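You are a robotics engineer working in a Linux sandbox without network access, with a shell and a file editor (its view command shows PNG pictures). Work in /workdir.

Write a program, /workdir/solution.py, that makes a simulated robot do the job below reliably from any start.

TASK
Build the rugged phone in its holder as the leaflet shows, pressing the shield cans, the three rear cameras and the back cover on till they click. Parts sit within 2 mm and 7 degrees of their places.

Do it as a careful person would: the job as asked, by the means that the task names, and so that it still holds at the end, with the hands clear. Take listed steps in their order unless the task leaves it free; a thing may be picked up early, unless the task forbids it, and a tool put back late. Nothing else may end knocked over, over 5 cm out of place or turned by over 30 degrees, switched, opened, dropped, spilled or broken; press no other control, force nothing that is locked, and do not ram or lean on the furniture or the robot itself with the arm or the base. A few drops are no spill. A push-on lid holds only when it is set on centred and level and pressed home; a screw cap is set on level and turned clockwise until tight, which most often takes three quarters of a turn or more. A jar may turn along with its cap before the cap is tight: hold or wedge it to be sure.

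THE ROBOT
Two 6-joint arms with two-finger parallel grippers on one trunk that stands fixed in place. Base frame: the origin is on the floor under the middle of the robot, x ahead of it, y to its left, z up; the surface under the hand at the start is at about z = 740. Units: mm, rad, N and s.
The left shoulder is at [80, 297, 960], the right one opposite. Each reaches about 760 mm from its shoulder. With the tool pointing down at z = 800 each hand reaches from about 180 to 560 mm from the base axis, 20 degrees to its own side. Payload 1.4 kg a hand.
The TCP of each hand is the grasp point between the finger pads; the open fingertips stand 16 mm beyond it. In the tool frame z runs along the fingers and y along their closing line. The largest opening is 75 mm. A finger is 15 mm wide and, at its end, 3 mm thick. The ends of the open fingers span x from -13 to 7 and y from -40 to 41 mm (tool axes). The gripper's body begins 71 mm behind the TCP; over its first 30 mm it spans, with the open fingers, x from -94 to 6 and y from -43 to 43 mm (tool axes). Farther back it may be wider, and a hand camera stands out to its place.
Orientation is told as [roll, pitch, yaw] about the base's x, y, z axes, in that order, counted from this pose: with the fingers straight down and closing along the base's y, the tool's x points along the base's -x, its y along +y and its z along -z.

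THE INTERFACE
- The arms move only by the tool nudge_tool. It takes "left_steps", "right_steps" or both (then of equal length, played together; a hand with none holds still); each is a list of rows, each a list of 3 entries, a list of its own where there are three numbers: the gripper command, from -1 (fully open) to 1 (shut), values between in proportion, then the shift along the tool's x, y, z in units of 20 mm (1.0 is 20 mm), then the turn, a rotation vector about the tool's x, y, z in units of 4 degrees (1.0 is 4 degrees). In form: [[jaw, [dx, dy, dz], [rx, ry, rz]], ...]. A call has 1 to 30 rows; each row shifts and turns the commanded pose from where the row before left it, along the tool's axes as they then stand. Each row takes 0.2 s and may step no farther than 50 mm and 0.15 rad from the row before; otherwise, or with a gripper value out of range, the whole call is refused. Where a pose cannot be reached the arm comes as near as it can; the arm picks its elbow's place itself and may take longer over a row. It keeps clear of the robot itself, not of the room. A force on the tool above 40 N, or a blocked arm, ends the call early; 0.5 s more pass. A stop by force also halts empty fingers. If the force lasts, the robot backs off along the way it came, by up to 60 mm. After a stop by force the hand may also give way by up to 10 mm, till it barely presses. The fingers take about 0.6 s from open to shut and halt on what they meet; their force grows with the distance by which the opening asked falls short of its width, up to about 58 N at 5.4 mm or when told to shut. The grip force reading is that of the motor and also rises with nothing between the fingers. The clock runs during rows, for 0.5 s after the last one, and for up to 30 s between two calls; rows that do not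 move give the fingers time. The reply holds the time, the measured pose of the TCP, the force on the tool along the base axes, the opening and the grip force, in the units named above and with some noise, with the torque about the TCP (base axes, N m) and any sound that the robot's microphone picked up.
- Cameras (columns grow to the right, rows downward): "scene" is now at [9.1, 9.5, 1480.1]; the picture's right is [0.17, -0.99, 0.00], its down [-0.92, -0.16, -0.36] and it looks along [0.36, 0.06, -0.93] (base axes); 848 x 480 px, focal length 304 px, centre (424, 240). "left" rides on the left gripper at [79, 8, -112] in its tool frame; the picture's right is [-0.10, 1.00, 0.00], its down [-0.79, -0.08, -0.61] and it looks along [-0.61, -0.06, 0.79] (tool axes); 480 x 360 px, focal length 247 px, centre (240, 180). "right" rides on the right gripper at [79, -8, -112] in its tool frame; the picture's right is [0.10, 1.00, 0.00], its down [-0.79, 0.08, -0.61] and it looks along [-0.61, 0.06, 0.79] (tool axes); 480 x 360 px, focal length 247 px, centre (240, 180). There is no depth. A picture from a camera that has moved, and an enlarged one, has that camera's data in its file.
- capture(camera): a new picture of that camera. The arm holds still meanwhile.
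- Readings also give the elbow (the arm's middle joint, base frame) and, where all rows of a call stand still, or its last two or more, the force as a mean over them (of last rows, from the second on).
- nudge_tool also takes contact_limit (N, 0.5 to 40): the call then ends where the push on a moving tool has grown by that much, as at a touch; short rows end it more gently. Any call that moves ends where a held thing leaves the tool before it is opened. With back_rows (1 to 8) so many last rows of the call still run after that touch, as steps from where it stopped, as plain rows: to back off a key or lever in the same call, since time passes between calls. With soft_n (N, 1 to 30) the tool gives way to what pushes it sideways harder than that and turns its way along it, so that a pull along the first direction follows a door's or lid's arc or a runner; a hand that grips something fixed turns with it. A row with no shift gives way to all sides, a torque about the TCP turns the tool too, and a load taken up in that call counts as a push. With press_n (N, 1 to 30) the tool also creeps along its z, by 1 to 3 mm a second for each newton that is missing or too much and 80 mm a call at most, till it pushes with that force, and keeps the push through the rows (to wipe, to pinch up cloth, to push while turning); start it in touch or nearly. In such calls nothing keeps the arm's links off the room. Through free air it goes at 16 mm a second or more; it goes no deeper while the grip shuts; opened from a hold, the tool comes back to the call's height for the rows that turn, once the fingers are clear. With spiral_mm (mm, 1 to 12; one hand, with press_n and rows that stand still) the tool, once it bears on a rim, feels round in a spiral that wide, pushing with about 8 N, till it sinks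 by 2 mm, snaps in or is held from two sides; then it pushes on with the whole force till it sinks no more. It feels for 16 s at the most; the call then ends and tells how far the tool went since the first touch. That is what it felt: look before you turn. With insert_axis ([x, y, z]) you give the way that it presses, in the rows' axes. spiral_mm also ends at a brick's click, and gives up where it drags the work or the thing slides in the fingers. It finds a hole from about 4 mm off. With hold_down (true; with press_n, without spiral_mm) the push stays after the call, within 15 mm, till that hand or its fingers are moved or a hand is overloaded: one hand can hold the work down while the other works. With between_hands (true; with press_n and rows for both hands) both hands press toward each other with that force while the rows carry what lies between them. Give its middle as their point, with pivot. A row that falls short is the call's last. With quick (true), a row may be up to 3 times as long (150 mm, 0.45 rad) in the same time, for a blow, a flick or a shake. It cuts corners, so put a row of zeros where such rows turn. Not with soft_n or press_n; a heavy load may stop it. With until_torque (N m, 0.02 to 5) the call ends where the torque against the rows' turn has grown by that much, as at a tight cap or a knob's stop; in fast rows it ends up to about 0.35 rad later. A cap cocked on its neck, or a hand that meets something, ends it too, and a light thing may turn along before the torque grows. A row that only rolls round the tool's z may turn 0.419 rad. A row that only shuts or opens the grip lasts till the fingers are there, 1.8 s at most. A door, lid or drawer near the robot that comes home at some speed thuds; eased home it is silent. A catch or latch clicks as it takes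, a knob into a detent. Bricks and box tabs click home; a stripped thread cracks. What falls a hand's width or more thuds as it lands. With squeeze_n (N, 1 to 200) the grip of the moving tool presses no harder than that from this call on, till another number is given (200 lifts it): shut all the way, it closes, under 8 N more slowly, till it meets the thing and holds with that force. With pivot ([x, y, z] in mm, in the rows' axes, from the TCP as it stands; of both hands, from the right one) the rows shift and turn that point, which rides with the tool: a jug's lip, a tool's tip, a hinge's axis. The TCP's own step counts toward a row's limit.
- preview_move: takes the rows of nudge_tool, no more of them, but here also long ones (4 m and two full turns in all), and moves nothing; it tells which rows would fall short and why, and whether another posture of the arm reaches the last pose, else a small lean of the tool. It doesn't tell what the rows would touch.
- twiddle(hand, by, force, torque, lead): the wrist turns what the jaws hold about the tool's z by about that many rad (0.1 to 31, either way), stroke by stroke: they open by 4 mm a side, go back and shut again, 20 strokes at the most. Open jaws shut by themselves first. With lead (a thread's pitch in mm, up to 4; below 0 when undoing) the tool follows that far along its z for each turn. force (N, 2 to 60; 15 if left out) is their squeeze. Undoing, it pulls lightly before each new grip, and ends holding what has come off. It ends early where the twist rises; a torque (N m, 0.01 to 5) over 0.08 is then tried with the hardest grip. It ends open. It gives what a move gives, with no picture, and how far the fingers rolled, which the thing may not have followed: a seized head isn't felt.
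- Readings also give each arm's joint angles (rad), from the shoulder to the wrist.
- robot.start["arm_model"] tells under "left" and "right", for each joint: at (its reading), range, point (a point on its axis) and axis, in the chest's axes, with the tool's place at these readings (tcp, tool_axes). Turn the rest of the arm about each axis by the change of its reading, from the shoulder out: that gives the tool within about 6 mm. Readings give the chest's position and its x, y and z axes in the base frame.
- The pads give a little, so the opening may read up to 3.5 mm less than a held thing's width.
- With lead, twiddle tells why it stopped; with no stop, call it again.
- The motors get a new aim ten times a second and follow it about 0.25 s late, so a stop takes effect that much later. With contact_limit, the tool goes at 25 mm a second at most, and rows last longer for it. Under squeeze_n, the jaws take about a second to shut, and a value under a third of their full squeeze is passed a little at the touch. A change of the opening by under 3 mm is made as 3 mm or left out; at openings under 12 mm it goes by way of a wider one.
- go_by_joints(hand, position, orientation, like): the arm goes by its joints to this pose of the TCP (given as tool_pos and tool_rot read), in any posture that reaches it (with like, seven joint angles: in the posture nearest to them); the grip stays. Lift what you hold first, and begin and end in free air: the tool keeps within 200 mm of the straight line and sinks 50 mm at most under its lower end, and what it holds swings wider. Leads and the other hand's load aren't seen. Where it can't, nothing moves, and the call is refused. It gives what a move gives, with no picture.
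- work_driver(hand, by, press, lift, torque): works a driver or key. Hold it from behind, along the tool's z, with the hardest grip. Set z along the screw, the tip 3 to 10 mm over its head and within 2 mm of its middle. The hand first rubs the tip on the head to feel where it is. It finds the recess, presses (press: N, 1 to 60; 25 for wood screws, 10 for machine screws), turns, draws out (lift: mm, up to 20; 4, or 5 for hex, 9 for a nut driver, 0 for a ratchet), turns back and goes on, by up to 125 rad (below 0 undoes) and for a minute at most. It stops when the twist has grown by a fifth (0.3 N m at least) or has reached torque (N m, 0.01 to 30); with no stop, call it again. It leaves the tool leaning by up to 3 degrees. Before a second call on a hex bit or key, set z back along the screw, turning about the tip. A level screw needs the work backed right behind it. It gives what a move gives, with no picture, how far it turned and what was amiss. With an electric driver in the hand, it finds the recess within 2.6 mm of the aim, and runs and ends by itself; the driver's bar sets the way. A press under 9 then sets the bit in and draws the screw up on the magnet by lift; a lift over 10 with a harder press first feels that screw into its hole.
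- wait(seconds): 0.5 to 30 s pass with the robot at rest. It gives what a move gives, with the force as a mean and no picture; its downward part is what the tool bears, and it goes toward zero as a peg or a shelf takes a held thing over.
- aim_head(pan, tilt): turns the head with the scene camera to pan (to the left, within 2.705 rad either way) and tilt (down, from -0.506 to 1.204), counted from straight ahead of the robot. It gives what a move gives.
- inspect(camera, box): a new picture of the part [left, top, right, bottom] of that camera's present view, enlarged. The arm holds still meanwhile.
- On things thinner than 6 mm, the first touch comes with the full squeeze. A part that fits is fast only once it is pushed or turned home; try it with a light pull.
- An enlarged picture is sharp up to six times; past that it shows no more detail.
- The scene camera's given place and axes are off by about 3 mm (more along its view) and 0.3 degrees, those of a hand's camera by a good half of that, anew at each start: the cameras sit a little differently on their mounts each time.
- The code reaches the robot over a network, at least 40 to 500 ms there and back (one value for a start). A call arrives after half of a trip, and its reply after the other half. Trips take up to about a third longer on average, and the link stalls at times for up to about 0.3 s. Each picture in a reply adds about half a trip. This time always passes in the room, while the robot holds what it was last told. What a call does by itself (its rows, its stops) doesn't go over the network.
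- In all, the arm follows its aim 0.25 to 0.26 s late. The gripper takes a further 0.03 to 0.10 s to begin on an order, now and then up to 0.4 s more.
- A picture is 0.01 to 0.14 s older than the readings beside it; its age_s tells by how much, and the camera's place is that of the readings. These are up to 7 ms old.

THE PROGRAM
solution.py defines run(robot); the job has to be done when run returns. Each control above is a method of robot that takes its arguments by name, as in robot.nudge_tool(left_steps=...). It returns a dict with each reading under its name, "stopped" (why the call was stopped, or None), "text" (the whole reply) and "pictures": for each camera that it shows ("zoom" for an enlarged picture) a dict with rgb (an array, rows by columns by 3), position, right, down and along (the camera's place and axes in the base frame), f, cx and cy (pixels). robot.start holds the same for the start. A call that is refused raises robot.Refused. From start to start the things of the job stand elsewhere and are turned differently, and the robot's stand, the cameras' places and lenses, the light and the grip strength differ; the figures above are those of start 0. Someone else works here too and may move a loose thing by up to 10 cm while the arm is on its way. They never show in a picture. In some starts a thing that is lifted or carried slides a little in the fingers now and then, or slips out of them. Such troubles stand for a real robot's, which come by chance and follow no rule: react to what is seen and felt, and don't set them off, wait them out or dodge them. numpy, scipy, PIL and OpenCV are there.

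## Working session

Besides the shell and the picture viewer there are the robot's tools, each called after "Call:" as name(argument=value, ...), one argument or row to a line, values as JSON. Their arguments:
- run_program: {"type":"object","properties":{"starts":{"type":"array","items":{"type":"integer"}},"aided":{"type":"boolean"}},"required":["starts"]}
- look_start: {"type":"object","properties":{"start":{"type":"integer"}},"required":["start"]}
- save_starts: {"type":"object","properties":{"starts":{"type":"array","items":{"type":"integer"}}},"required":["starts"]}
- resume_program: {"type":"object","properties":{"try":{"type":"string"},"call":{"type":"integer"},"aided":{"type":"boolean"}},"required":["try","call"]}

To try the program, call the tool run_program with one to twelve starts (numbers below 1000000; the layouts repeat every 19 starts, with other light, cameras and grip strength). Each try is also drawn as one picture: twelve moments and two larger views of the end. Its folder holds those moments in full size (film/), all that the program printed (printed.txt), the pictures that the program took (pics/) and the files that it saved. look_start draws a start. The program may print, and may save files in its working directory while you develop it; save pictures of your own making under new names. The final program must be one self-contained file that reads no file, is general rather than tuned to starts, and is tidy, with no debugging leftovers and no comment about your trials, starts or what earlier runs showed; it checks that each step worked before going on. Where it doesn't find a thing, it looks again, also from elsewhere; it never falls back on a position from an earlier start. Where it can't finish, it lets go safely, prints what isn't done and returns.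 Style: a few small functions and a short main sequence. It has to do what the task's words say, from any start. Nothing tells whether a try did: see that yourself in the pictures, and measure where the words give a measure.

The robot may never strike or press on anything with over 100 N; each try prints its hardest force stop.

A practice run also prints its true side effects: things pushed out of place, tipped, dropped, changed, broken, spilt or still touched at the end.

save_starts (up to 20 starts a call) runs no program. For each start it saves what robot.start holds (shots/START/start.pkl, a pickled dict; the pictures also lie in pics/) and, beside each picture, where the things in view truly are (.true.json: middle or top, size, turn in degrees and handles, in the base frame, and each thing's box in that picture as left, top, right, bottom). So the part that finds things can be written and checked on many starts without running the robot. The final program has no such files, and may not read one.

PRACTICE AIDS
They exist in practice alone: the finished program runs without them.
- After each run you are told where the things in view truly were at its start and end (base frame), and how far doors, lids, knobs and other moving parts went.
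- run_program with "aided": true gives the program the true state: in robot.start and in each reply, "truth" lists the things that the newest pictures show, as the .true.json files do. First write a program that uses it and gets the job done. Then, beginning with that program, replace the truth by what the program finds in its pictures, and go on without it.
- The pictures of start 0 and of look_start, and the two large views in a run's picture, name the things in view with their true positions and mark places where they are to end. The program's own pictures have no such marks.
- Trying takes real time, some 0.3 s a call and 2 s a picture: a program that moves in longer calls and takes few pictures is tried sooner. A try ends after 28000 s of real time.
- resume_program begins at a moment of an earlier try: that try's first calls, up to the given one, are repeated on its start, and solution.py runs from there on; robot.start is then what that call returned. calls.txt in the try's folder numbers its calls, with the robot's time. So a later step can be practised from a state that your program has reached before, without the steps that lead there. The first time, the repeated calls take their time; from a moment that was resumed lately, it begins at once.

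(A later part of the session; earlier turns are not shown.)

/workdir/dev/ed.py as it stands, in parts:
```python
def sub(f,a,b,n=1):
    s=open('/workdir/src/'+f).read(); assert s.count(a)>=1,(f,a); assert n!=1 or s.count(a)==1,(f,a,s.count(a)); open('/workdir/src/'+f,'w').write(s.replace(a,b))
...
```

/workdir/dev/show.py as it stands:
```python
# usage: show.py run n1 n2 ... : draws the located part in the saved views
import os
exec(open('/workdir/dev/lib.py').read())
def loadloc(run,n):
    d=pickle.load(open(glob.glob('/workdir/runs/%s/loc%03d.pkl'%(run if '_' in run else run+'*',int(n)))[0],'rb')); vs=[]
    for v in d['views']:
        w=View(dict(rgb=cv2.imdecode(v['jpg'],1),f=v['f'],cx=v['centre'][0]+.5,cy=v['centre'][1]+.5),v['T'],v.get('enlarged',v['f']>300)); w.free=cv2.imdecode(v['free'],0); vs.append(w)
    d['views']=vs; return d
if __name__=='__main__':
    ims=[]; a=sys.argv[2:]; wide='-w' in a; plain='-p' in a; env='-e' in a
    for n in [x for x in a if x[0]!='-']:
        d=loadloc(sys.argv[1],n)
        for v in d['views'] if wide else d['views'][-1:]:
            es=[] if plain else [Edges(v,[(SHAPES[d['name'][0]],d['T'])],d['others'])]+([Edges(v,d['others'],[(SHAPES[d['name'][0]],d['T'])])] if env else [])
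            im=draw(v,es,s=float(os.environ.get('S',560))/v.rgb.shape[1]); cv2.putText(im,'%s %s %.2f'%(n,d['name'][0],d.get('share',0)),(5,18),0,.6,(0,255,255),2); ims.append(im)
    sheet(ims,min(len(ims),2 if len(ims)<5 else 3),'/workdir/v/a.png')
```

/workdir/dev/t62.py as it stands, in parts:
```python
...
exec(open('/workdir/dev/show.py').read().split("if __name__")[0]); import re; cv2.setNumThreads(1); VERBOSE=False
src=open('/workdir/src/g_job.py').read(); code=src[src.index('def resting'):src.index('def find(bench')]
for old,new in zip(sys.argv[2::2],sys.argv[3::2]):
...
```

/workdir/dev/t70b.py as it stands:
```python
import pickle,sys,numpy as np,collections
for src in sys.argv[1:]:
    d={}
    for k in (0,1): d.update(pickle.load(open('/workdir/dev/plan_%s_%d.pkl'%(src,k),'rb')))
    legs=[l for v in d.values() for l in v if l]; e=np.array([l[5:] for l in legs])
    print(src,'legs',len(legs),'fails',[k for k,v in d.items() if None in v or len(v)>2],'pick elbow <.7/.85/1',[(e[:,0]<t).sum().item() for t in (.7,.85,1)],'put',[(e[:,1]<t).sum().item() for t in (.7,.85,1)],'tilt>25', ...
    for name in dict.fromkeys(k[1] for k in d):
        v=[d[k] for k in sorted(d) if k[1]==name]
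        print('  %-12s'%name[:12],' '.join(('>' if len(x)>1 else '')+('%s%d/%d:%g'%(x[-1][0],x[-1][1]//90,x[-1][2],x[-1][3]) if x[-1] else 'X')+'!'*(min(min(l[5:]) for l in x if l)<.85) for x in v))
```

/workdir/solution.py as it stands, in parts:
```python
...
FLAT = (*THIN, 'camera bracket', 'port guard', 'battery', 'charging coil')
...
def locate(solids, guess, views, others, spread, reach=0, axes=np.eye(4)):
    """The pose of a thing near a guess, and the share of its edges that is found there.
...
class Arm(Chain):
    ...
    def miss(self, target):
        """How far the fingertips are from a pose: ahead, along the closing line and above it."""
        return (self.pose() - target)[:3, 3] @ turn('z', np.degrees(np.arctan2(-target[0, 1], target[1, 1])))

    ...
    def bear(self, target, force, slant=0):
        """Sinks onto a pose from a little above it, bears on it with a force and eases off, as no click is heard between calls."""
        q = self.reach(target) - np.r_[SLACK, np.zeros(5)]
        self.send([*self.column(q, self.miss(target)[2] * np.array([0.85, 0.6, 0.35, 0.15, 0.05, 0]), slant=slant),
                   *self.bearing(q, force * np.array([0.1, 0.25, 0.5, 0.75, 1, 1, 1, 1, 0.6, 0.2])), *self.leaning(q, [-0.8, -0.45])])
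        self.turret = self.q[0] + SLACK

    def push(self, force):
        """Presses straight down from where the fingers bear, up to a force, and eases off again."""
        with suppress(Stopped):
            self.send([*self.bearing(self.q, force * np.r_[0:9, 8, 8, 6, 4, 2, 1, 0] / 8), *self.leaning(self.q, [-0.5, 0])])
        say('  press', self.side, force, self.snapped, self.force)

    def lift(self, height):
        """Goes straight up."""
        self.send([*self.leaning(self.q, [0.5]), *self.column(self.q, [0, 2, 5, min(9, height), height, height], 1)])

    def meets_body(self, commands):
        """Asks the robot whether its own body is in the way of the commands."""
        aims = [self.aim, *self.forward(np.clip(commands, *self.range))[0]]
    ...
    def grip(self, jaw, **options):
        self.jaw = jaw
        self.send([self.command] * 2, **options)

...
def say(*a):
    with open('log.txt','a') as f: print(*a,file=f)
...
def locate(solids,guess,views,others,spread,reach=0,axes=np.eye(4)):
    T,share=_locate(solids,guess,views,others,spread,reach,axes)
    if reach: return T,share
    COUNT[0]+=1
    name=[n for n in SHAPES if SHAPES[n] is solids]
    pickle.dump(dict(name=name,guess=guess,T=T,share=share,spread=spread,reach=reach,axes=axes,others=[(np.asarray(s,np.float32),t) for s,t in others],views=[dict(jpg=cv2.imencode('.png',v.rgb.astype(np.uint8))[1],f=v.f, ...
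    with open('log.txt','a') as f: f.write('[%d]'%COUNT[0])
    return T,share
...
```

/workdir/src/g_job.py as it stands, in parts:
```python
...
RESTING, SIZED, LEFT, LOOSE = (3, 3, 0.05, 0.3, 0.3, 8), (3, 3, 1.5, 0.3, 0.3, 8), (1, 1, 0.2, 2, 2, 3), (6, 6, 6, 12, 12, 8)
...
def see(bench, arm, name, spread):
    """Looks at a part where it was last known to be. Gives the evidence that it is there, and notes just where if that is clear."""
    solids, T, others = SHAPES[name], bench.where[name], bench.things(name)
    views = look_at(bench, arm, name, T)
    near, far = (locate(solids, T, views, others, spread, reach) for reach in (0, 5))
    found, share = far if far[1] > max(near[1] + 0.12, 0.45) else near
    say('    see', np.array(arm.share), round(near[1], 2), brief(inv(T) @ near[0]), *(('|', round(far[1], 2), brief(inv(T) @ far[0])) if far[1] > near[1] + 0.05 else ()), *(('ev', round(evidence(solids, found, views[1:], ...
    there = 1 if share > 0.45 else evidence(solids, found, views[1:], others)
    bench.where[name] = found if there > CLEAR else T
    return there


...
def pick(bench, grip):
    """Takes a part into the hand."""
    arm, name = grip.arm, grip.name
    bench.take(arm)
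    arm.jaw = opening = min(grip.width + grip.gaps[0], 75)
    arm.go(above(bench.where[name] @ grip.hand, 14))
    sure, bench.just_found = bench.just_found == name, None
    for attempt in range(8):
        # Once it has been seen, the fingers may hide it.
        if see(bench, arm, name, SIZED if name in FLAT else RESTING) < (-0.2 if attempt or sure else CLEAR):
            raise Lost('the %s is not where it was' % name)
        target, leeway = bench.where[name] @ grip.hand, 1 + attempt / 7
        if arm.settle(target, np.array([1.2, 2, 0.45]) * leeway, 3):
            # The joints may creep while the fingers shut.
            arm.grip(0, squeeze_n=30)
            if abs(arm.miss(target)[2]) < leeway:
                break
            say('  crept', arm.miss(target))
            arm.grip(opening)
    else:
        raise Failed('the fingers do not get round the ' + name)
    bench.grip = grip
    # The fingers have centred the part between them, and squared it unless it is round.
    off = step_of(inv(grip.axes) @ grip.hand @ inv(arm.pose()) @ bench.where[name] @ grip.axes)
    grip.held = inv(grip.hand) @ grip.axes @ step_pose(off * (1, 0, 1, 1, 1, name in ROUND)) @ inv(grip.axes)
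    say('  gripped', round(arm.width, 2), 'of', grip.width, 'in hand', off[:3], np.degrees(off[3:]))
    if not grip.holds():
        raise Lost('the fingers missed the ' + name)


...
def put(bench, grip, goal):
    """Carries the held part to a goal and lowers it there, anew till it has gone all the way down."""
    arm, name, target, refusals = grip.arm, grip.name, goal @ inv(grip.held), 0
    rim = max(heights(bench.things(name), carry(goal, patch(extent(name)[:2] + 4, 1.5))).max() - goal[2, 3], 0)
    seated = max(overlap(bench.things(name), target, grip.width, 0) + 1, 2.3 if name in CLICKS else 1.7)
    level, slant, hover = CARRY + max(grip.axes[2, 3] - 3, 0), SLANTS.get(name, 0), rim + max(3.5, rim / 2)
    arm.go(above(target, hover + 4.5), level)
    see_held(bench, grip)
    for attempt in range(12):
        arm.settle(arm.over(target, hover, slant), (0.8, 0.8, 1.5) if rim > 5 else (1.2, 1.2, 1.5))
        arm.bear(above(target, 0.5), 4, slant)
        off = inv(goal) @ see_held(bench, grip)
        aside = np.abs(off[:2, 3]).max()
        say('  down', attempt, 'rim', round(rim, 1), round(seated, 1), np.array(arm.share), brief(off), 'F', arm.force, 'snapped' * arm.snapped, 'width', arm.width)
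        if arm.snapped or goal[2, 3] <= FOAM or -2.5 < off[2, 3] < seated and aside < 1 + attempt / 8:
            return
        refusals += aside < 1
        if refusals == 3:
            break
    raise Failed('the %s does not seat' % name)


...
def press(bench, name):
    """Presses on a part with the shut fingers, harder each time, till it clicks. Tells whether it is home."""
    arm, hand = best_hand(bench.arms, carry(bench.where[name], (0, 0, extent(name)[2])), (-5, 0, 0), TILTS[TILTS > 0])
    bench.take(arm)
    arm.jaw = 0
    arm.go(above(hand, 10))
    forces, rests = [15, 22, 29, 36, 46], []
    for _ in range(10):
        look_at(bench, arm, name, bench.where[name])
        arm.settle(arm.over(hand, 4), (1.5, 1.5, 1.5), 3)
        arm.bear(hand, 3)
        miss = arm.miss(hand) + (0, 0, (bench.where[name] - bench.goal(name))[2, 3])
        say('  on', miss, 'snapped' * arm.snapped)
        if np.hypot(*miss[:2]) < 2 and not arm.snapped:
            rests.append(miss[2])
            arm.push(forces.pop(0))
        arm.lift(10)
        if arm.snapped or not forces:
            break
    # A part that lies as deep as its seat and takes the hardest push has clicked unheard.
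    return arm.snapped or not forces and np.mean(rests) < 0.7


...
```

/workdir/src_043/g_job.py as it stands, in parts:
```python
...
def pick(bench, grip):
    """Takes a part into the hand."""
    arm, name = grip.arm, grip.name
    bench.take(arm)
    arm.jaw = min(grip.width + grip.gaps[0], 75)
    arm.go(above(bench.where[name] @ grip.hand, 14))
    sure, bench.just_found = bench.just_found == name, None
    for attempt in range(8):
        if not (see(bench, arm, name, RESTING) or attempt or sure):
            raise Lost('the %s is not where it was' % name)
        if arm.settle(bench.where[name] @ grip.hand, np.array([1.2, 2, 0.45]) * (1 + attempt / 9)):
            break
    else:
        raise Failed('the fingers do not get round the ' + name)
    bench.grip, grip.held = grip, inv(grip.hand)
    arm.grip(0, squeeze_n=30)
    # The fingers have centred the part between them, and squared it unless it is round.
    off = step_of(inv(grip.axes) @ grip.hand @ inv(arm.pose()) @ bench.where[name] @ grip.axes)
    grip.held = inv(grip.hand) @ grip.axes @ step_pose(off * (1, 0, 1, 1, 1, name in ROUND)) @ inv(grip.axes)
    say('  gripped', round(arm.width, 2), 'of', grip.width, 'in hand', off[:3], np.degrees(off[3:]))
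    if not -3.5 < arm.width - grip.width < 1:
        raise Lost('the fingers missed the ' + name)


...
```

```bash
cd /workdir && sed -i "s/'!'\*(min(min(l\[5:\]) for l in x if l)<.85)/'!'*int(min([min(l[5:]) for l in x if l] or [9])<.85)/" dev/t70b.py && python3 dev/t70b.py src_062 src; cat dev/hooks.py dev/pre.py dev/none.py dev/ed.py dev/ev.sh
```

```text
src_062 legs 262 fails [(2, 'back cover'), (4, 'back cover'), (9, 'back cover'), (12, 'back cover'), (17, 'back cover'), (1, 'back cover'), (8, 'back cover'), (14, 'back cover')] pick elbow <.7/.85/1 [0, 14, 34] put [0, 57, 123] tilt>25 23
  main board   l0/5:12 l0/30:12 l0/15:12 l0/5:12 l0/5:12 l0/5:12 l0/5:12 l0/5:12 l0/10:12! l0/10:12 l0/5:12
  headphone so l3/5:12 >l3/30:12! l3/5:12 l3/5:12 l3/5:12 l3/5:12 l3/5:12 l3/5:12 >l3/5:12 l3/5:12 l3/5:12!
  earpiece     l3/5:8 l3/40:8! l3/10:8! l3/5:8 l3/5:8 l3/5:8 l3/10:8 l3/5:8 l3/20:8 l3/10:8 l3/10:8
  selfie camer l3/5:12 l0/35:5 l3/20:12! l3/5:12 l3/5:12 l3/5:12 l3/5:12 l3/5:12 l0/20:5! l3/10:12! l1/5:12!
  long shield  l0/5:12 l0/30:12! l0/15:12 l0/5:12 l0/5:12 l0/5:12 l0/5:12 l0/5:12 l0/10:12 l0/5:12! l0/5:12
  short shield l0/5:12 >r0/30:12 l0/20:12 l0/5:12 l0/5:12 l0/5:12 l0/10:12 l0/10:12 l0/15:12! l0/15:12 l0/5:12
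  large camera l3/5:12 l3/35:12! l3/5:12! l3/5:12 l3/5:12 l3/5:12 l3/5:12 l3/5:12 l3/5:12 l3/5:12 l3/5:12
  medium camer l3/5:8 l0/30:8! l3/15:8! l3/5:8 l3/5:8 l3/5:8 l3/5:8 l3/5:8 l1/0:8 l3/5:8 l1/5:8
  small camera l0/5:5 l0/35:5! l0/20:5 l3/5:8 l0/5:5 l3/5:8 l0/10:5 l3/5:8! l0/15:5! l3/15:8! l1/5:8
  camera brack l0/-10:8 r0/25:12 r0/30:12! >l0/5:12 >l0/5:12 l0/5:12 l0/5:12 >l0/5:12 >l0/10:12! l0/10:12 l0/0:12
  loudspeaker  r1/5:12 r0/20:8 r1/5:12 r1/5:12 r1/10:12 r1/5:12 r0/20:8 r1/5:12 r0/40:12! r1/10:12! r0/30:12
  vibration mo r0/5:12! r0/20:12 r0/10:12! r0/5:12 r0/15:12 r3/5:12 r0/25:12! r0/5:12 r0/40:12 r0/15:12! r0/30:12
  sim reader   r0/10:12 r0/20:12! r0/15:12! r0/5:12 r0/20:12 r0/10:12! r0/30:12 r0/5:12 >l0/25:12! r0/20:12! >l3/20:5
  charge port  r1/5:12 r1/20:12! r1/5:12 r1/5:12 r1/10:12 r1/5:12 r1/25:12! r1/5:12 l3/35:12! r1/15:12! l3/15:12!
  port guard   r1/5:12 r0/15:12 r1/5:12 r1/5:12 r0/10:12! r0/5:12 r0/20:12! r0/5:12 >l0/20:12! r0/15:12 l3/30:12
  far antenna  r1/25:12 r0/30:3.5! r0/25:3.5! r1/5:12 >l3/5:12 r1/25:12! >l3/15:12! r1/15:12! >l0/20:3.5! >l3/25:12! >l3/5:12!
  near antenna r1/5:12 r1/10:12! r1/5:12 r1/5:12 r1/10:12! r1/5:12 r1/25:12 r1/5:12 >l3/10:12! r1/15:12 >l3/5:12
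  battery      r1/10:12! r1/30:12! r1/20:12 r1/5:12 r1/25:12 r1/15:12 r1/35:12! r1/5:12 >l1/-5:12! r1/30:12 l3/35:12!
  charging coi l0/0:8 r0/20:8! r0/15:8! r0/0:8 l0/0:8 r3/0:8! l2/5:8! r1/0:8 l0/15:8! l3/20:8! l2/0:8
  back cover   l0/-5:4 >r1/5:12 >l3/5:12 l0/20:4 >l3/5:12 >l3/5:12 >l3/5:12 r0/5:4! >l3/5:12 >l3/5:12 >l1/5:12
src legs 241 fails [] pick elbow <.7/.85/1 [0, 2, 8] put [0, 6, 40] tilt>25 29
  main board   l0/5:12 l0/30:12 l0/20:12 l0/5:12 l0/5:12 l0/10:12 l0/10:12 l0/10:12 l0/20:12 l0/15:12 l0/10:12
  headphone so l3/5:12 >l3/35:12 l3/15:12 l3/5:12 l3/5:12 l3/5:12 l3/0:12 l3/5:12 >l1/5:12 l3/5:12 l3/0:12
  earpiece     l3/5:5 l3/40:5! l3/20:5 l3/5:5 l3/5:5 l3/5:5 l3/15:5 l3/10:5 l3/25:5 l3/15:5 l3/15:5
  selfie camer l3/5:8 l0/35:5 l0/20:5 l3/5:8 l3/5:8 l3/10:8 l0/15:5 l3/15:8 l0/25:5 l0/20:5 l0/15:5
  long shield  l0/0:12 l0/35:8 l0/20:8 l0/0:12 l0/0:12 l0/5:8 l0/10:8 l0/10:8 l0/15:8 l0/15:8 l0/10:8
  short shield l0/5:12 >r0/30:12 l0/20:12 l0/10:12 l0/5:12 l0/10:12 l0/15:12 l0/15:12 l0/20:12 l0/20:12 l0/15:12
  large camera l3/5:12 l3/40:12 l3/15:12 l3/5:12 l3/5:12 l3/5:12 l3/5:12 l3/5:12 l1/0:12 l3/10:12 l3/5:12
  medium camer l0/5:5 l0/35:5 l0/20:5 l0/5:5 l0/5:5 l3/5:5 l0/15:5 l3/10:5 l0/20:5 l0/15:5 l0/10:5
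  small camera l0/5:5 l0/40:5 l0/20:5 l3/5:5 l0/5:5 l0/10:5 l0/15:5 l0/15:5 l0/20:5 l0/20:5 l0/15:5
  camera brack l0/-10:5 r0/30:5 >l0/20:5 >l0/5:8 >l0/5:8 l0/5:8 l0/10:5 >l0/10:5 >l0/15:5 l0/15:5 l0/5:8
  loudspeaker  r1/10:12 r0/25:5 r0/15:5 r1/5:12 r1/15:12 r1/10:12 r0/30:12 r1/5:12 r0/40:12! r0/20:5 r0/30:12
  vibration mo r0/15:12 r0/25:12 r0/20:12 r3/5:12 r0/20:12 r0/15:12 r0/25:12 r3/10:12 r0/40:12 r0/20:12 r0/30:12
  sim reader   r0/15:12 r0/25:12 r0/20:12 r0/10:12 r0/25:12 r0/20:12 r0/30:8 r0/15:12 >l0/35:8 r0/25:12 >l0/25:12
  charge port  r1/10:8 r3/-5:12 r1/15:12 r1/10:8 r1/15:12 r1/10:8 r1/30:12 r1/10:8 l3/35:12! r1/20:8 l3/25:12
  port guard   r1/10:12 r0/20:12 r0/15:12 r1/5:12 r0/20:12 r1/10:12 r0/25:12 r1/5:12 >l0/25:12 r0/20:12 l3/30:12
  far antenna  r1/25:12 r0/35:3 r0/30:3 r1/15:12 >l3/15:12 r1/30:12 >l3/25:12 r1/20:12 >l0/30:3 r0/35:3! >l3/15:12
  near antenna r1/10:12 r1/15:12 r1/15:12 r1/5:12 r1/20:12 r1/10:12 r1/25:12 r1/5:12 >l3/15:12 r1/20:12 >l3/5:12
  battery      r1/20:12 r3/-15:12! r1/20:12 r1/5:12 r1/25:12 r1/20:12 r1/40:12 r1/15:12 >l1/-10:12 r1/30:12 l3/35:12!
  charging coi l0/0:8 r0/25:5 r0/20:5 r3/0:8 l0/5:8 r3/0:8! l3/15:5 r3/0:8 l3/20:5 l3/25:5 l2/5:8
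  back cover   l0/-5:4 >r0/25:4 r0/20:4 l0/20:4 l0/10:4 l0/15:4 >l0/15:4 r0/15:4 l0/20:4 l0/20:4 >l0/15:4
import time
T0=time.time()
def draw(view,edges,s=2,reach=3):
    im=cv2.resize(view.rgb.astype(np.uint8)[...,::-1],None,fx=s,fy=s,interpolation=cv2.INTER_CUBIC)
    m=cv2.resize(view.free,im.shape[1::-1],interpolation=cv2.INTER_NEAREST)==0
    im[m]=im[m]//2+np.array([60,0,60],np.uint8)
    for e in edges:
        if not len(e.points): continue
        f,st=peaks(e.responses(reach),np.zeros(len(e.points)),1.0)
        for p,ok in zip(view.pixels(e.points),(st>.35)&(abs(f)<1.2)):
            cv2.circle(im,tuple(np.rint(((p+.5)*s-.5)*16).astype(int)),16,(0,255,0) if ok else (0,0,255),-1,cv2.LINE_AA,4)
    return im
_locate=locate; COUNT=[0]
def locate(solids,guess,views,others,spread,reach=0,axes=np.eye(4)):
    T,share=_locate(solids,guess,views,others,spread,reach,axes)
    if reach: return T,share
    COUNT[0]+=1
    name=[n for n in SHAPES if SHAPES[n] is solids]
    pickle.dump(dict(name=name,guess=guess,T=T,share=share,spread=spread,reach=reach,axes=axes,others=[(np.asarray(s,np.float32),t) for s,t in others],views=[dict(jpg=cv2.imencode('.png',v.rgb.astype(np.uint8))[1],f=v.f,centre=v.centre,enlarged=v.enlarged,free=cv2.imencode('.png',v.free)[1],T=v.T) for v in views]),open('loc%03d.pkl'%COUNT[0],'wb'))
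    with open('log.txt','a') as f: f.write('[%d]'%COUNT[0])
    return T,share
def brief(T):
    s=step_of(T); return '%s %s'%(s[:3],np.degrees(s[3:]).round(1))
_search=search
def search(solids,view,known,*a):
    COUNT[0]+=1; v=view
    pickle.dump(dict(name=[n for n in SHAPES if SHAPES[n] is solids],args=a,others=[(np.asarray(s,np.float32),t) for s,t in known],views=[dict(jpg=cv2.imencode('.png',v.rgb.astype(np.uint8))[1],f=v.f,centre=v.centre,enlarged=True,free=cv2.imencode('.png',v.free)[1],T=v.T)]),open('loc%03d.pkl'%COUNT[0],'wb'))
    with open('log.txt','a') as f: f.write('[%d]'%COUNT[0])
    return _search(solids,view,known,*a)
def resumed(robot,start,upto,extra={}):
    """A bench at a later moment: the parts before upto lie in the phone."""
    first=pickle.load(open('/workdir/shots/%d/start.pkl'%(start%19),'rb'))
    now=dict(robot.start); now['arm_model']=first['arm_model']; pics={}
    for side in ('left','right'):
        pics[side]=robot.capture(camera=side)['pictures'][side]
    now['pictures']=pics
    now.update({k:v for k,v in robot.wait(seconds=0.5).items() if k!='pictures'}); robot.start=now
    bench=Bench(robot)
    for arm in bench.arms: arm.errors[9:12]=*ORG[start%19],748; arm.jaw=arm.width
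    bench.where.pop('camera bracket')
    for name in list(PARTS)[:list(PARTS).index(upto) if upto else None]: bench.where[name]=bench.goal(name)
    bench.where.update(extra)
    return bench
_run=run
def run(robot):
    cap=robot.capture
    def capture(**k):
        r=cap(**k)
        if 'truth' in r:
            with open('truth.pkl','ab') as f: pickle.dump((COUNT[0],r['clock'] if 'clock' in r else None,r['truth']),f)
        return r
    try: robot.capture=capture
    except Exception as e: say('no hook',e)
    _run(robot)
def pack(v): return dict(jpg=cv2.imencode('.png',v.rgb.astype(np.uint8))[1],f=v.f,centre=v.centre,enlarged=v.enlarged,free=cv2.imencode('.png',v.free)[1],T=v.T)
def dump_looks():
    _look=Arm.look
    def look(self,things,others=(),close=None):
        before=self.pose(); views=_look(self,things,others,close); COUNT[0]+=1
        pickle.dump(dict(name=['look'],before=before@self.mount,T=self.pose(),share=self.share[-1],mount=self.mount,things=[(np.asarray(s,np.float32),t) for s,t in things],others=[(np.asarray(s,np.float32),t) for s,t in others],views=[pack(v) for v in views]),open('loc%03d.pkl'%COUNT[0],'wb'))
        say('   look',COUNT[0],self.pose()[:3,3],'change',(self.pose()-before)[:3,3])
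        return views
    Arm.look=look
import pickle
ORG={0:(410,86),1:(560,-64),2:(510,-14),3:(410,-14),4:(460,86),5:(460,86),6:(510,-14),7:(460,86),8:(460,36),9:(510,86),10:(410,86),11:(460,-14),12:(560,136),13:(410,86),14:(510,36),15:(510,-14),16:(460,36),17:(510,136),18:(510,86)}
np.set_printoptions(precision=2,suppress=True,linewidth=200)
def say(*a):
    with open('log.txt','a') as f: print(*a,file=f)
def kit_things(skip=()):
    return [(BOARD,np.eye(4)),(HOLDER,np.eye(4)),(FRAME,np.eye(4))]+[(SHAPES[n],flat(k[0],k[1],FOAM,k[4])) for n,k in KIT.items() if n in SHAPES and n not in skip and n!='camera bracket']
def true_origin(robot):
    t={x['name']:x for x in robot.start['truth']}
    k=[n for n in ('earpiece','main board','loudspeaker','charging coil','sim reader','large camera','port guard') if n in t][0]
    O=np.array(t[k]['centre'])-[*KIT[k][:2],0]; O[2]=748
    return O
def sub(f,a,b,n=1):
    s=open('/workdir/src/'+f).read(); assert s.count(a)>=1,(f,a); assert n!=1 or s.count(a)==1,(f,a,s.count(a)); open('/workdir/src/'+f,'w').write(s.replace(a,b))
def between(f,a,b,new):
    s=open('/workdir/src/'+f).read(); i=s.index(a); j=s.index(b,i) if b else len(s); open('/workdir/src/'+f,'w').write(s[:i]+new+s[j:])
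#!/bin/bash
# only the notable events of runs
for r in "$@"; do echo "== $r"; sed 's/np.float64//g; s/\(\[[0-9]*\]\)*\(\[[0-9]*\]\)/\2/' /workdir/runs/$r/log.txt | grep -E "FAILED|GAVE|NO BEAR|not found|STOP|down [2-9]|clearing|laying|press.* (29|36) |Trace" | cut -c1-${W:-130} | uniq -c | sed 's/^ *1 //' | head -${N:-25}; done
```

```bash
cd /workdir && cat src/d_vision.py
```

```text
# ---------------------------------------------------------------- seeing

FOCUS, FAR = 150, 3000


class View:
    """A picture with its camera's pose in the mat frame, and a mask of what the hand doesn't hide."""

    def __init__(self, picture, T, enlarged=False):
        self.rgb, self.f, self.T, self.enlarged = picture['rgb'].astype(np.float32), picture['f'], T, enlarged
        self.centre = np.array([picture['cx'], picture['cy']]) - 0.5
        self.free = np.ones(self.rgb.shape[:2], np.uint8)

    def pixels(self, points):
        p = carry(inv(self.T), points)
        return self.centre + self.f * p[..., :2] / np.maximum(p[..., 2:], 1)

    def rays(self, uv):
        return unit(np.c_[(uv - self.centre) / self.f, np.ones(len(uv))]) @ self.T[:3, :3].T

    def shows(self, uv):
        size = np.array(self.free.shape[::-1])
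        at = np.clip(uv, 0, size - 1).astype(int)
        return ((uv > 3) & (uv < size - 4)).all(1) & (self.free[at[:, 1], at[:, 0]] > 0)

    def sample(self, uv):
        return cv2.remap(self.rgb, uv.astype(np.float32), None, cv2.INTER_LINEAR, borderMode=cv2.BORDER_REPLICATE)


def camera_pose(picture):
    axes = np.column_stack([picture['right'], picture['down'], picture['along']])
    return pose(picture['position'], Rotation.from_matrix(axes).as_matrix())


def cast(things, eye, rays):
    """How far each ray goes among the things, given as (solids, pose), and the colour that it meets."""
    depth, colour = np.full(len(rays), 1e4), np.tile(np.array(TABLE, float), (len(rays), 1))
    for solids, T in things:
        solids, o, d = np.asarray(solids), carry(inv(T), eye), rays @ T[:3, :3] + 1e-9
        low = np.c_[solids[:, :2] - solids[:, 2:4], solids[:, 4]] - o
        high = np.c_[solids[:, :2] + solids[:, 2:4], solids[:, 5]] - o
        middle, reach = (low + high) / 2, np.linalg.norm(high - low, axis=1) / 2
        r, s = np.nonzero((d @ middle.T) ** 2 > (middle ** 2).sum(1) - reach ** 2)
        a, b = low[s] / d[r], high[s] / d[r]
        enter, leave = np.minimum(a, b), np.maximum(a, b)
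        k = solids[s, 6] >= solids[s, 2:4].max(1)
        dk, mk = d[r[k], :2], middle[s[k], :2]
        dd = (dk ** 2).sum(1)
        along = (dk * mk).sum(1) / dd
        half = along ** 2 - ((mk ** 2).sum(1) - solids[s[k], 2] ** 2) / dd
        half = np.sign(half) * np.sqrt(np.abs(half))
        enter[k, :2], leave[k, :2] = (along - half)[:, None], (along + half)[:, None]
        t = enter.max(1)
        hits = np.flatnonzero((t < leave.min(1)) & (t > 0) & (t < depth[r]))
        hits = hits[np.argsort(-t[hits])]
        depth[r[hits]] = t[hits]
        colour[r[hits]] = np.where((enter[hits, 2] >= t[hits])[:, None], solids[s[hits], 7:10], solids[s[hits], 10:13])
    return depth, colour


def rims(solids, eye, spacing):
    """Points and directions along the rims of the solids, and up the flanks of tall round ones."""
    out = []
    for x, y, hx, hy, z0, z1, corner in np.asarray(solids)[:, :7]:
        if corner >= max(hx, hy):
            a = np.linspace(0, 2 * np.pi, max(10, int(2 * np.pi * hx / spacing)), endpoint=False)
            n = np.c_[np.cos(a), np.sin(a)]
            xy = n * hx + (x, y)
            across = unit(np.array([y - eye[1], eye[0] - x]))
            out += [[[*((x, y) + s * hx * across), z, 0, 0, 1]] for s in SIDES for z in np.arange(z0 + 2.5, z1 - 1, spacing)]
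        else:
            xs, ys = ((np.arange(k) + 0.5) / k * 2 * h - h for h in (hx - corner, hy - corner)
                      for k in [int(2 * h / spacing + 0.5) or 1])
            xy = np.vstack([np.c_[0 * ys + s * hx, ys] for s in (-1, 1)] + [np.c_[xs, 0 * xs + s * hy] for s in (-1, 1)]) + (x, y)
            n = np.repeat([[-1, 0], [1, 0], [0, -1], [0, 1]], [len(ys)] * 2 + [len(xs)] * 2, 0)
        rows = np.c_[xy, np.full(len(xy), z1), -n[:, 1], n[:, 0], np.zeros(len(xy))]
        out.append(rows)
        if z1 - z0 > 0.5:
            out.append(rows[((eye[:2] - xy) * n).sum(1) > 0] - (0, 0, z1 - z0, 0, 0, 0))
    return np.vstack(out)


def tones(rgb, shade=0.3):
    """Colours as numbers whose distance counts hue in full, and shade only by a share."""
    logs = np.log(rgb + 15)
    return logs - (1 - shade) * logs.mean(-1, keepdims=True)


class Edges:
    """The edge points of some things that a view should show, with the change of colour and of hue across each."""

    def __init__(self, view, things, others=()):
        eye, rows = view.T[:3, 3], []
        for solids, T in things:
            solids = np.asarray(solids)
            distance = max(np.linalg.norm(T[:3, 3] - eye) if solids[:, 2].max() < 100 else eye[2], 120)
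            r = rims(solids, carry(inv(T), eye), 5 * distance / view.f)
            rows.append(np.c_[carry(T, r[:, :3]), r[:, 3:] @ T[:3, :3].T])
        rows = np.vstack(rows)
        rows = rows[view.shows(view.pixels(rows[:, :3]))]
        uv = view.pixels(rows[:, :3])
        normal = unit(view.pixels(rows[:, :3] + rows[:, 3:]) - uv)[:, ::-1] * (1, -1)
        depth, colour = cast([*things, *others], eye, view.rays(np.vstack([uv, uv + 1.5 * normal, uv - 1.5 * normal])))
        n = len(rows)
        change, hue = (c[n:2 * n] - c[2 * n:] for c in (colour, tones(colour, 0)))
        keep = (depth[:n] > np.linalg.norm(rows[:, :3] - eye, axis=1) - 0.3) & (np.linalg.norm(change, axis=1) > 30)
        self.view, self.points, self.normal, self.change, self.hue = view, rows[keep, :3], normal[keep], change[keep], hue[keep]

    def responses(self, reach):
        """How much the picture looks like each edge (0 to 1), at every half pixel across it."""
        uv, across = self.view.pixels(self.points), np.arange(-2 * reach - 2, 2 * reach + 3) / 2
        middle = uv[:, None] + self.normal[:, None] * across[:, None]
        along = self.normal[:, ::-1] * (1, -1)
        profile = np.mean([self.view.sample(middle + k * along[:, None]) for k in (-2, -1, 0, 1, 2)], 0)
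        # The hue shows an edge also where a shadow lies along it.
        profiles = np.array([np.einsum('nkc,nc->nk', seen, due / (0.5 * (due ** 2).sum(1, keepdims=True) + 0.25))
                             for seen, due in ((profile, self.change), (tones(profile, 0), self.hue))])
        slope = (profiles[..., 4:] - profiles[..., :-4]).max(0, initial=0)
        return slope / (slope + 0.5)


def peaks(response, expected, width):
    """The likeliest place of each edge near where it is expected, in pixels, and its strength."""
    reach = (response.shape[1] - 1) / 4
    across = np.arange(1, response.shape[1] - 1) / 2 - reach
    a, b, c = response[:, :-2], response[:, 1:-1], response[:, 2:]
    score = b * ((b >= a) & (b > c)) * np.exp(-0.5 * ((across - expected[:, None]) / width) ** 2)
    row, k = np.arange(len(b)), score.argmax(1)
    a, b, c = a[row, k], b[row, k], c[row, k]
    return across[k] + np.clip(0.25 * (c - a) / (2 * b - a - c + 1e-6), -0.3, 0.3), b * (score[row, k] > 0)


def slopes(edges, frame):
    """Pixels that each edge point moves across its edge for a small step, in the frame's axes, of what it is on."""
    view = edges.view
    p = carry(inv(view.T), edges.points)
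    g = np.c_[edges.normal, -(edges.normal * p[:, :2]).sum(1) / p[:, 2]] * view.f / p[:, 2:]
    g = g @ view.T[:3, :3].T @ frame[:3, :3]
    return np.c_[g, np.cross(carry(inv(frame), edges.points), g)]


def fit(edge_sets, frame, spread, reach, centre=np.zeros(6)):
    """The small step that lays the edges on the pictures' own, given its expected size along and about the frame's axes.

    Also gives the share of the edges that is then found, and the step's covariance.
    """
    J = np.vstack([slopes(e, frame) for e in edge_sets])
    prior = np.diag(1 / np.square(np.r_[spread[:3], np.radians(spread[3:])]))
    if len(J) < 8:
        return np.zeros(6), 0.0, np.linalg.inv(prior)
    response = np.vstack([e.responses(reach) for e in edge_sets if len(e.points)])
    step = np.zeros(6)
    for width in np.geomspace(reach / 1.5, 0.7, 9):
        found, strength = peaks(response, J @ step, 1.5 * width)
        weight = strength ** 2 / (1 + ((found - J @ step) / width) ** 2) ** 2 / (0.5 + width ** 2)
        H = J.T @ (J * weight[:, None]) + prior
        step = np.linalg.solve(H, J.T @ (weight * found) + prior @ centre)
    return step, np.mean((strength > 0.35) & (np.abs(found - J @ step) < 1.2)), np.linalg.inv(H)


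def gradients(view, shrink):
    """The picture's colour slopes along columns and rows, smaller and with strong edges toned down."""
    small = cv2.GaussianBlur(cv2.resize(view.rgb, None, fx=1 / shrink, fy=1 / shrink, interpolation=cv2.INTER_AREA), (0, 0), 0.9)
    g = np.array([cv2.Sobel(small, -1, 1, 0), cv2.Sobel(small, -1, 0, 1)]) / 8
    free = cv2.resize(view.free, small.shape[1::-1], interpolation=cv2.INTER_NEAREST)
    return g * (free / (np.sqrt((g ** 2).sum((0, 3))) + 12))[..., None].astype(np.float32)


def slide(edges, reach, shrink=2):
    """The shift in the picture, up to reach pixels, at which the edges match best."""
    if len(edges.points) < 8:
        return np.zeros(2)
    g = gradients(edges.view, shrink)
    at = np.rint((edges.view.pixels(edges.points) + 0.5) / shrink - 0.5).astype(int)
    low, size, pad = at.min(0), np.ptp(at, axis=0) + 1, int(reach / shrink) + 1
    score = 0
    for axis in (0, 1):
        template = np.zeros((size[1], size[0], 3), np.float32)
        np.add.at(template, (at[:, 1] - low[1], at[:, 0] - low[0]), unit(edges.change) * edges.normal[:, axis, None])
        padded = cv2.copyMakeBorder(g[axis], pad, pad, pad, pad, cv2.BORDER_CONSTANT)
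        window = padded[low[1]:low[1] + size[1] + 2 * pad, low[0]:low[0] + size[0] + 2 * pad]
        score = score + cv2.matchTemplate(window, template, cv2.TM_CCORR)
    return (np.array(cv2.minMaxLoc(score)[3]) - pad) * float(shrink)


def place_camera(views, things, others, reach, spread=(20, 20, 20, 5, 5, 5), rounds=(8, 4, 3)):
    """Corrects the pose that the views share, by the things of known place.

    Gives the share of their edges that is found, and the covariance of the point in focus.
    """
    def move(T):
        for view in views:
            view.T = T

    first = views[0]
    if reach:
        shift = slide(Edges(first, things, others), reach)
        move(first.T @ pose(rotation=Rotation.from_rotvec(np.array([shift[1], -shift[0], 0]) / first.f).as_matrix()))
    for width in rounds:
        frame = first.T @ pose((0, 0, FOCUS))
        step, share, cov = fit([Edges(view, things, others) for view in views], frame, spread, width)
        move(frame @ inv(step_pose(step)) @ pose((0, 0, -FOCUS)))
    return share, cov


def locate(solids, guess, views, others, spread, reach=0, axes=np.eye(4)):
    """The pose of a thing near a guess, and the share of its edges that is found there.

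    spread: the expected error along and about the axes, which are fixed to the thing.
    reach: how many mm it may lie aside in the enlarged views.
    """
    frame = guess @ axes
    if reach:
        middle = carry(inv(axes), (0, 0, np.asarray(solids)[:, 5].mean()))
        rows, shifts = [np.diag(0.3 / np.array(spread[:3]))], [np.zeros(3)]
        for view in [view for view in views if view.enlarged]:
            uv = view.pixels(carry(frame, middle + np.eye(4, 3)))
            rows.append((uv[:3] - uv[3]).T)
            shifts.append(slide(Edges(view, [(solids, guess)], others), reach * np.abs(rows[-1]).max()))
        frame = frame @ pose(np.linalg.lstsq(np.vstack(rows), np.concatenate(shifts))[0])
    start = frame
    for width in (14, 8, 4, 3)[reach < 7:]:
        edge_sets = [Edges(view, [(solids, frame @ inv(axes))], others) for view in views]
        step, share, _ = fit(edge_sets, frame, spread, width, step_of(inv(frame) @ start))
        frame = frame @ step_pose(step)
    return frame @ inv(axes), share


def shades(view, things, step):
    """At every so many pixels: the picture's tone with the light's tint taken out, and the tone that the things should show."""
    uv = np.moveaxis(np.indices(view.free.shape)[::-1, ::step, ::step], 0, 2)
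    depth, colour = cast(things, view.T[:3, 3], view.rays(uv.reshape(-1, 2)))
    seen, due = tones(cv2.blur(view.rgb, (3, 3))[::step, ::step]), tones(colour.reshape(*uv.shape[:2], 3))
    free = view.free[::step, ::step] > 0
    known = free & (depth.reshape(free.shape) < FAR)
    return seen - np.median((seen - due)[known if known.any() else free], 0), due


def evidence(solids, T, views, others):
    """Whether the colours of the views speak for a thing at a pose (up to 1) or against it (down to -1)."""
    sums = np.zeros(2)
    for view in views:
        seen, due = np.stack([shades(view, things, 5) for things in (others, [*others, (solids, T)])], 1)
        sums += np.linalg.norm(seen - due, axis=3)[:, (due[0] != due[1]).any(2) & (view.free[::5, ::5] > 0)].sum(1)
    return (sums[0] - sums[1]) / (sums.sum() + 1e-9)


def from_above(middle, radius, scale):
    """An empty view of a square round a point from far above, with so many pixels to a mm, and the points that it shows."""
    size = 2 * int(radius * scale) + 1
    view = View({'rgb': np.zeros((size, size, 3)), 'f': FAR * scale, 'cx': size / 2, 'cy': size / 2},
                pose(np.add(middle, (0, 0, FAR)), turn('x', 180)))
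    down, right = (np.indices((size, size)) - size // 2) / scale
    return view, middle + np.dstack([right, -down, 0 * right])


def surprises(view, known, points):
    """At points near the mat: the picture's tone, how far it is from what the known things explain, and whether it counts."""
    maps = view.pixels(points).astype(np.float32)
    tone, due = (cv2.remap(layer.astype(np.float32), maps / 2, None, cv2.INTER_LINEAR) for layer in shades(view, known, 2))
    odd = np.min([np.linalg.norm(tone - np.roll(due, (a, b), (0, 1)), axis=2) for a in (-2, 0, 2) for b in (-2, 0, 2)], 0)
    return tone, odd, (np.abs(points - MAT_MIDDLE)[..., :2] < np.add(MAT_SHAPE[0][2:4], (45, 80))).all(2)


def search(solids, view, known, middle, radius, scale, step):
    """The best match for a thing that lies level with a point and within a radius of it: its score and pose.

    Edges count, and where there are known things, also the colours that these don't explain. step: the degrees between the turns tried.
    """
    solids = np.asarray(solids)
    top = np.add(middle, (0, 0, solids[:, 4:6].mean()))
    seen, points = from_above(top, radius, scale)
    maps = view.pixels(points).astype(np.float32)
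    seen.rgb, seen.free = view.sample(maps), cv2.remap(view.free, maps, None, cv2.INTER_NEAREST)
    model, spots = from_above(top, np.linalg.norm(np.abs(solids[:, :2]) + solids[:, 2:4], axis=1).max() + 8, scale)
    depth, colour = cast([(solids, pose(middle))], model.T[:3, 3], unit(spots - model.T[:3, 3]).reshape(-1, 3))
    inside, colour, layers, found = depth.reshape(model.free.shape) < 2 * FAR, colour.reshape(model.rgb.shape), [], []
    if known:
        colour[~inside] = MAT
        tone, odd, near = surprises(view, known, points)
        for paint in np.unique(colour[inside], axis=0):
            off, mask = np.linalg.norm(tone - tones(paint), axis=2), np.float32((colour == paint).all(2) & inside)
            layers.append((np.float32((odd - off) / (odd + off + 0.1) * seen.free * near),
                           (mask - 0.6 * cv2.GaussianBlur(mask, (0, 0), 5) * ~inside) / inside.sum()))
        seen.free = seen.free * near * cv2.dilate(np.clip(odd / 0.12 - 0.9, 0, 1), np.ones((7, 7)))
    slopes_seen = cv2.split(np.dstack(gradients(seen, 1)))
    for yaw in range(-180, 180, step):
        warp = cv2.getRotationMatrix2D(model.centre, yaw, 1)
        model.rgb, *masks = (cv2.warpAffine(np.float32(picture), warp, inside.shape, borderMode=cv2.BORDER_REPLICATE)
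                             for picture in (colour, *(mask for _, mask in layers)))
        slopes_due = np.dstack(gradients(model, 1))
        pairs = zip([*slopes_seen, *(layer for layer, _ in layers)], [*cv2.split(slopes_due / (slopes_due ** 2).sum()), *masks])
        _, score, _, (u, v) = cv2.minMaxLoc(sum(cv2.filter2D(layer, -1, mask, borderType=cv2.BORDER_CONSTANT) for layer, mask in pairs))
        found.append((score, flat(*points[v, u, :2], middle[2], yaw)))
    return max(found, key=lambda match: match[0])


def fingertip(view):
    """The middle of the last 6 square mm of the finger that an enlarged view shows against the mat. None if it isn't clear."""
    crop = np.s_[95:265, 150:330]
    blue, free = cv2.GaussianBlur(view.rgb[..., 2] - view.rgb[..., 0], (0, 0), 1.5)[crop], view.free[crop] > 0
    dark = blue < 0.5 * np.median(blue[free])
    labels = cv2.connectedComponents(dark.astype(np.uint8))[1]
    finger = labels == np.bincount(labels[dark & ~free], minlength=2).argmax()
    top = finger.any(1).argmax()
    column = int(np.flatnonzero(finger[top]).mean())
    window = np.zeros_like(finger)
    window[max(top - 15, 0):top + 45, max(column - 45, 0):column + 45] = True
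    near = cv2.dilate(finger.astype(np.uint8), np.ones((9, 9))) > 0
    if (window & ~near).sum() < 1500 or np.median(blue[free]) < 20:
        return None
    finger = window & near & (blue < (np.median(blue[window & ~near]) + np.median(blue[window & finger])) / 2)
    counts = finger.sum(1)
    weight = finger * np.clip((6 * (view.f / FOCUS) ** 2 - np.cumsum(counts) + counts) / np.maximum(counts, 1), 0, 1)[:, None]
    return (np.indices(finger.shape)[::-1] * weight).sum((1, 2)) / (weight.sum() + 1e-9) + (crop[1].start, crop[0].start)
```

```bash
cd /workdir && cat dev/t69.py; cat dev/fin.py; cat dev/tl.py; cat dev/lg.sh
```

```text
# depth-free fits of wide parts: old way against a level fit first
exec(open('/workdir/dev/show.py').read().split("if __name__")[0]); import collections; cv2.setNumThreads(1)
def old(s,T,v,o):
    near,far=(locate(s,T,v,o,SIZED,r) for r in (0,5)); return far if far[1]>max(near[1]+.12,.45) else near
def new(s,T,v,o):
    near,far=(locate(s,T,v,o,RESTING,r) for r in (0,5)); a=far if far[1]>max(near[1]+.12,.45) else near
    return max(a,locate(s,a[0],v,o,SIZED),key=lambda m:m[1])
def multi(s,T,v,o):
    near,far=(locate(s,T,v,o,RESTING,r) for r in (0,5)); a=far if far[1]>max(near[1]+.12,.45) else near
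    ray=v[0].T[:3,3]-a[0][:3,3]
    return max([a]+[locate(s,pose(ray/ray[2]*dz)@a[0],v,o,(1,1,1,.3,.3,2)) for dz in (-1.5,0,1.5)],key=lambda m:m[1])
acc=collections.defaultdict(list)
for r in sorted(glob.glob('/workdir/runs/059_*')+glob.glob('/workdir/runs/062_*'))[int(sys.argv[1])::2]:
    for f in sorted(glob.glob(r+'/loc*.pkl')):
        d=pickle.load(open(f,'rb'))
        if 'T' not in d or d['spread']!=SIZED or d['share']<.3: continue
        d=loadloc(os.path.basename(r),f[-7:-4]); name=d['name'][0]; G=d['guess']
        if name not in KIT or np.linalg.norm((G-kit_place(name))[:2,3])>9: continue
        G=kit_place(name) if np.linalg.norm((G-kit_place(name))[:2,3])>2.5 or abs(G[2,3]-FOAM)>2 else flat(*G[:2,3],FOAM,yaw_of(G))
        acc[name].append([x for m in (old,new,multi) for T,s in [m(SHAPES[name],G,d['views'],d['others'])] for x in (s,T[2,3]-FOAM)]+[int(r.split('start')[1]),int(f[-7:-4])])
pickle.dump(dict(acc),open('/workdir/dev/sized%s.pkl'%sys.argv[1],'wb'))
# final truth of every part in aided runs: fin.py RUNPREFIX
import pickle,sys,glob,numpy as np
exec(open('/workdir/dev/pre.py').read().split('np.set_print')[0])
G={'earpiece':(0,74,767),'selfie camera':(26,74,767),'headphone socket':(-26,74,767),'loudspeaker':(-21,-56.5,767),'vibration motor':(5,-56.5,767),'sim reader':(26.25,-56.5,766),'main board':(0,47.5,768),'camera bracket':(0,47.5,771),'charge port board':(0,-74,768),'port guard':(0,-74,770),'antenna strip+':(32.6,14,767),'antenna strip-':(-32.6,-34,767),'flat battery':(0,-8,767),'charging coil':(0,-10,773),'long shield can':(-16,37,770),'short shield can':(14,37,770),'large camera':(-23,54,772),'medium camera':(1,54,772),'small camera':(22.5,54,772),'rugged back cover':(0,0,775)}
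for d in sorted(sum((glob.glob('/workdir/runs/%s*'%a) for a in sys.argv[1:]),[])):
    try: f=open(d+'/truth.pkl','rb')
    except OSError: continue
    O=np.array([*ORG[int(d.split('start')[1])%19],0]); last={}; n=0
    while True:
        try: n,_,truth=pickle.load(f)
        except EOFError: break
        for t in truth:
            k=t['name']; p=np.array(t['centre'])-O
            if k=='antenna strip':
                if p[1]<-100: continue
                k+='+' if p[0]>0 else '-'
            last[k]=(n,p,t.get('yaw',0)+90,t.get('tilt',0))
    bad=[]
    for k,g in G.items():
        if k not in last: bad.append(k+' unseen'); continue
        m,p,yaw,tilt=last[k]; yaw=(yaw+180)%360-180
        if np.hypot(*(p-g)[:2])>2.1 or abs(p[2]-g[2])>1.1 or tilt>3 or abs(yaw)>5 and 'motor' not in k: bad.append('%s@%d/%d %s yaw %d tilt %d'%(k,m,n,(p-g).round(1),yaw,tilt))
    print(d.split('/')[-1],'OK' if not bad else bad)
# timeline of true moves: tl.py run [names]
import os,pickle,sys,numpy as np
sys.path.insert(0,'/workdir/dev'); exec(open('/workdir/dev/pre.py').read().split('np.set_print')[0])
run=sys.argv[1]; st=int(run.split('start')[1]); O=np.array([*ORG[st%19],748])
f=open('/workdir/runs/%s/truth.pkl'%run,'rb'); last={}
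while True:
    try: n,clock,truth=pickle.load(f)
    except EOFError: break
    seen={}
    for t in truth:
        if sys.argv[2:] and not any(a in t['name'] for a in sys.argv[2:]): continue
        k=t['name']; v=(*(np.array(t['centre'])-O),t.get('yaw',0)+90,t.get('tilt',0))
        if k=='antenna strip':
            k+=str(seen.setdefault(k,0)); seen['antenna strip']+=1
        if k not in last or np.abs(np.subtract(v,last[k])).max()>float(os.environ.get("TH",1.1)): print('[%d]'%n,clock,k,np.array(v).round().astype(int)); last[k]=v
#!/bin/bash
# lg.sh RUN 'from regex' [lines] : the log from there on, without settle lines
sed 's/np.float64//g; s/\(\[[0-9]*\]\)*\(\[[0-9]*\]\)/\2/' /workdir/runs/$1/log.txt | awk -v r="$2" '$0~r{p=1} p' | grep -vE "${X:-settle|    body}" | head -${3:-30} | tr -s ' ' | cut -c1-${W:-160}
```

```bash
cd /workdir && cat > /tmp/e1.py <<'EOF'
exec(open('/workdir/dev/ed.py').read())
sub('g_job.py',"""            # The joints may creep while the fingers shut.
            arm.grip(0, squeeze_n=30)
            if abs(arm.miss(target)[2]) < leeway:
                break
            say('  crept', arm.miss(target))
            arm.grip(opening)
""","""            with suppress(Stopped):
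                arm.grip(0, squeeze_n=30)
                if abs(arm.miss(target)[2]) < leeway:
                    break
            # The joints have crept while the fingers shut: the part is set back before they open.
            say('  crept', arm.miss(target))
            with suppress(Stopped):
                arm.bear(target, 2)
            arm.grip(opening)
""")
sub('g_job.py',"""    found, share = far if far[1] > max(near[1] + 0.12, 0.45) else near
""","""    found, share = far if far[1] > max(near[1] + 0.12, 0.45) else near
    if spread is RESTING and name in FLAT:
        found, share = max((found, share), locate(solids, found, views, others, SIZED), key=lambda match: match[1])
""")
sub('g_job.py',"see(bench, arm, name, SIZED if name in FLAT else RESTING)","see(bench, arm, name, RESTING)")
sub('g_job.py',"[15, 22, 29, 36, 46]","[15, 22, 30, 42, 60]")
sub('g_job.py',"-2.5 < off[2, 3] < seated and aside","-2.5 < off[2, 3] < seated + refusals / 3 and aside")
EOF
python3 /tmp/e1.py && dev/mk.sh none && python3 -c "
import ast;ast.parse(open('solution.py').read())" && cp -r src src_068
```

```text
(no output)
```

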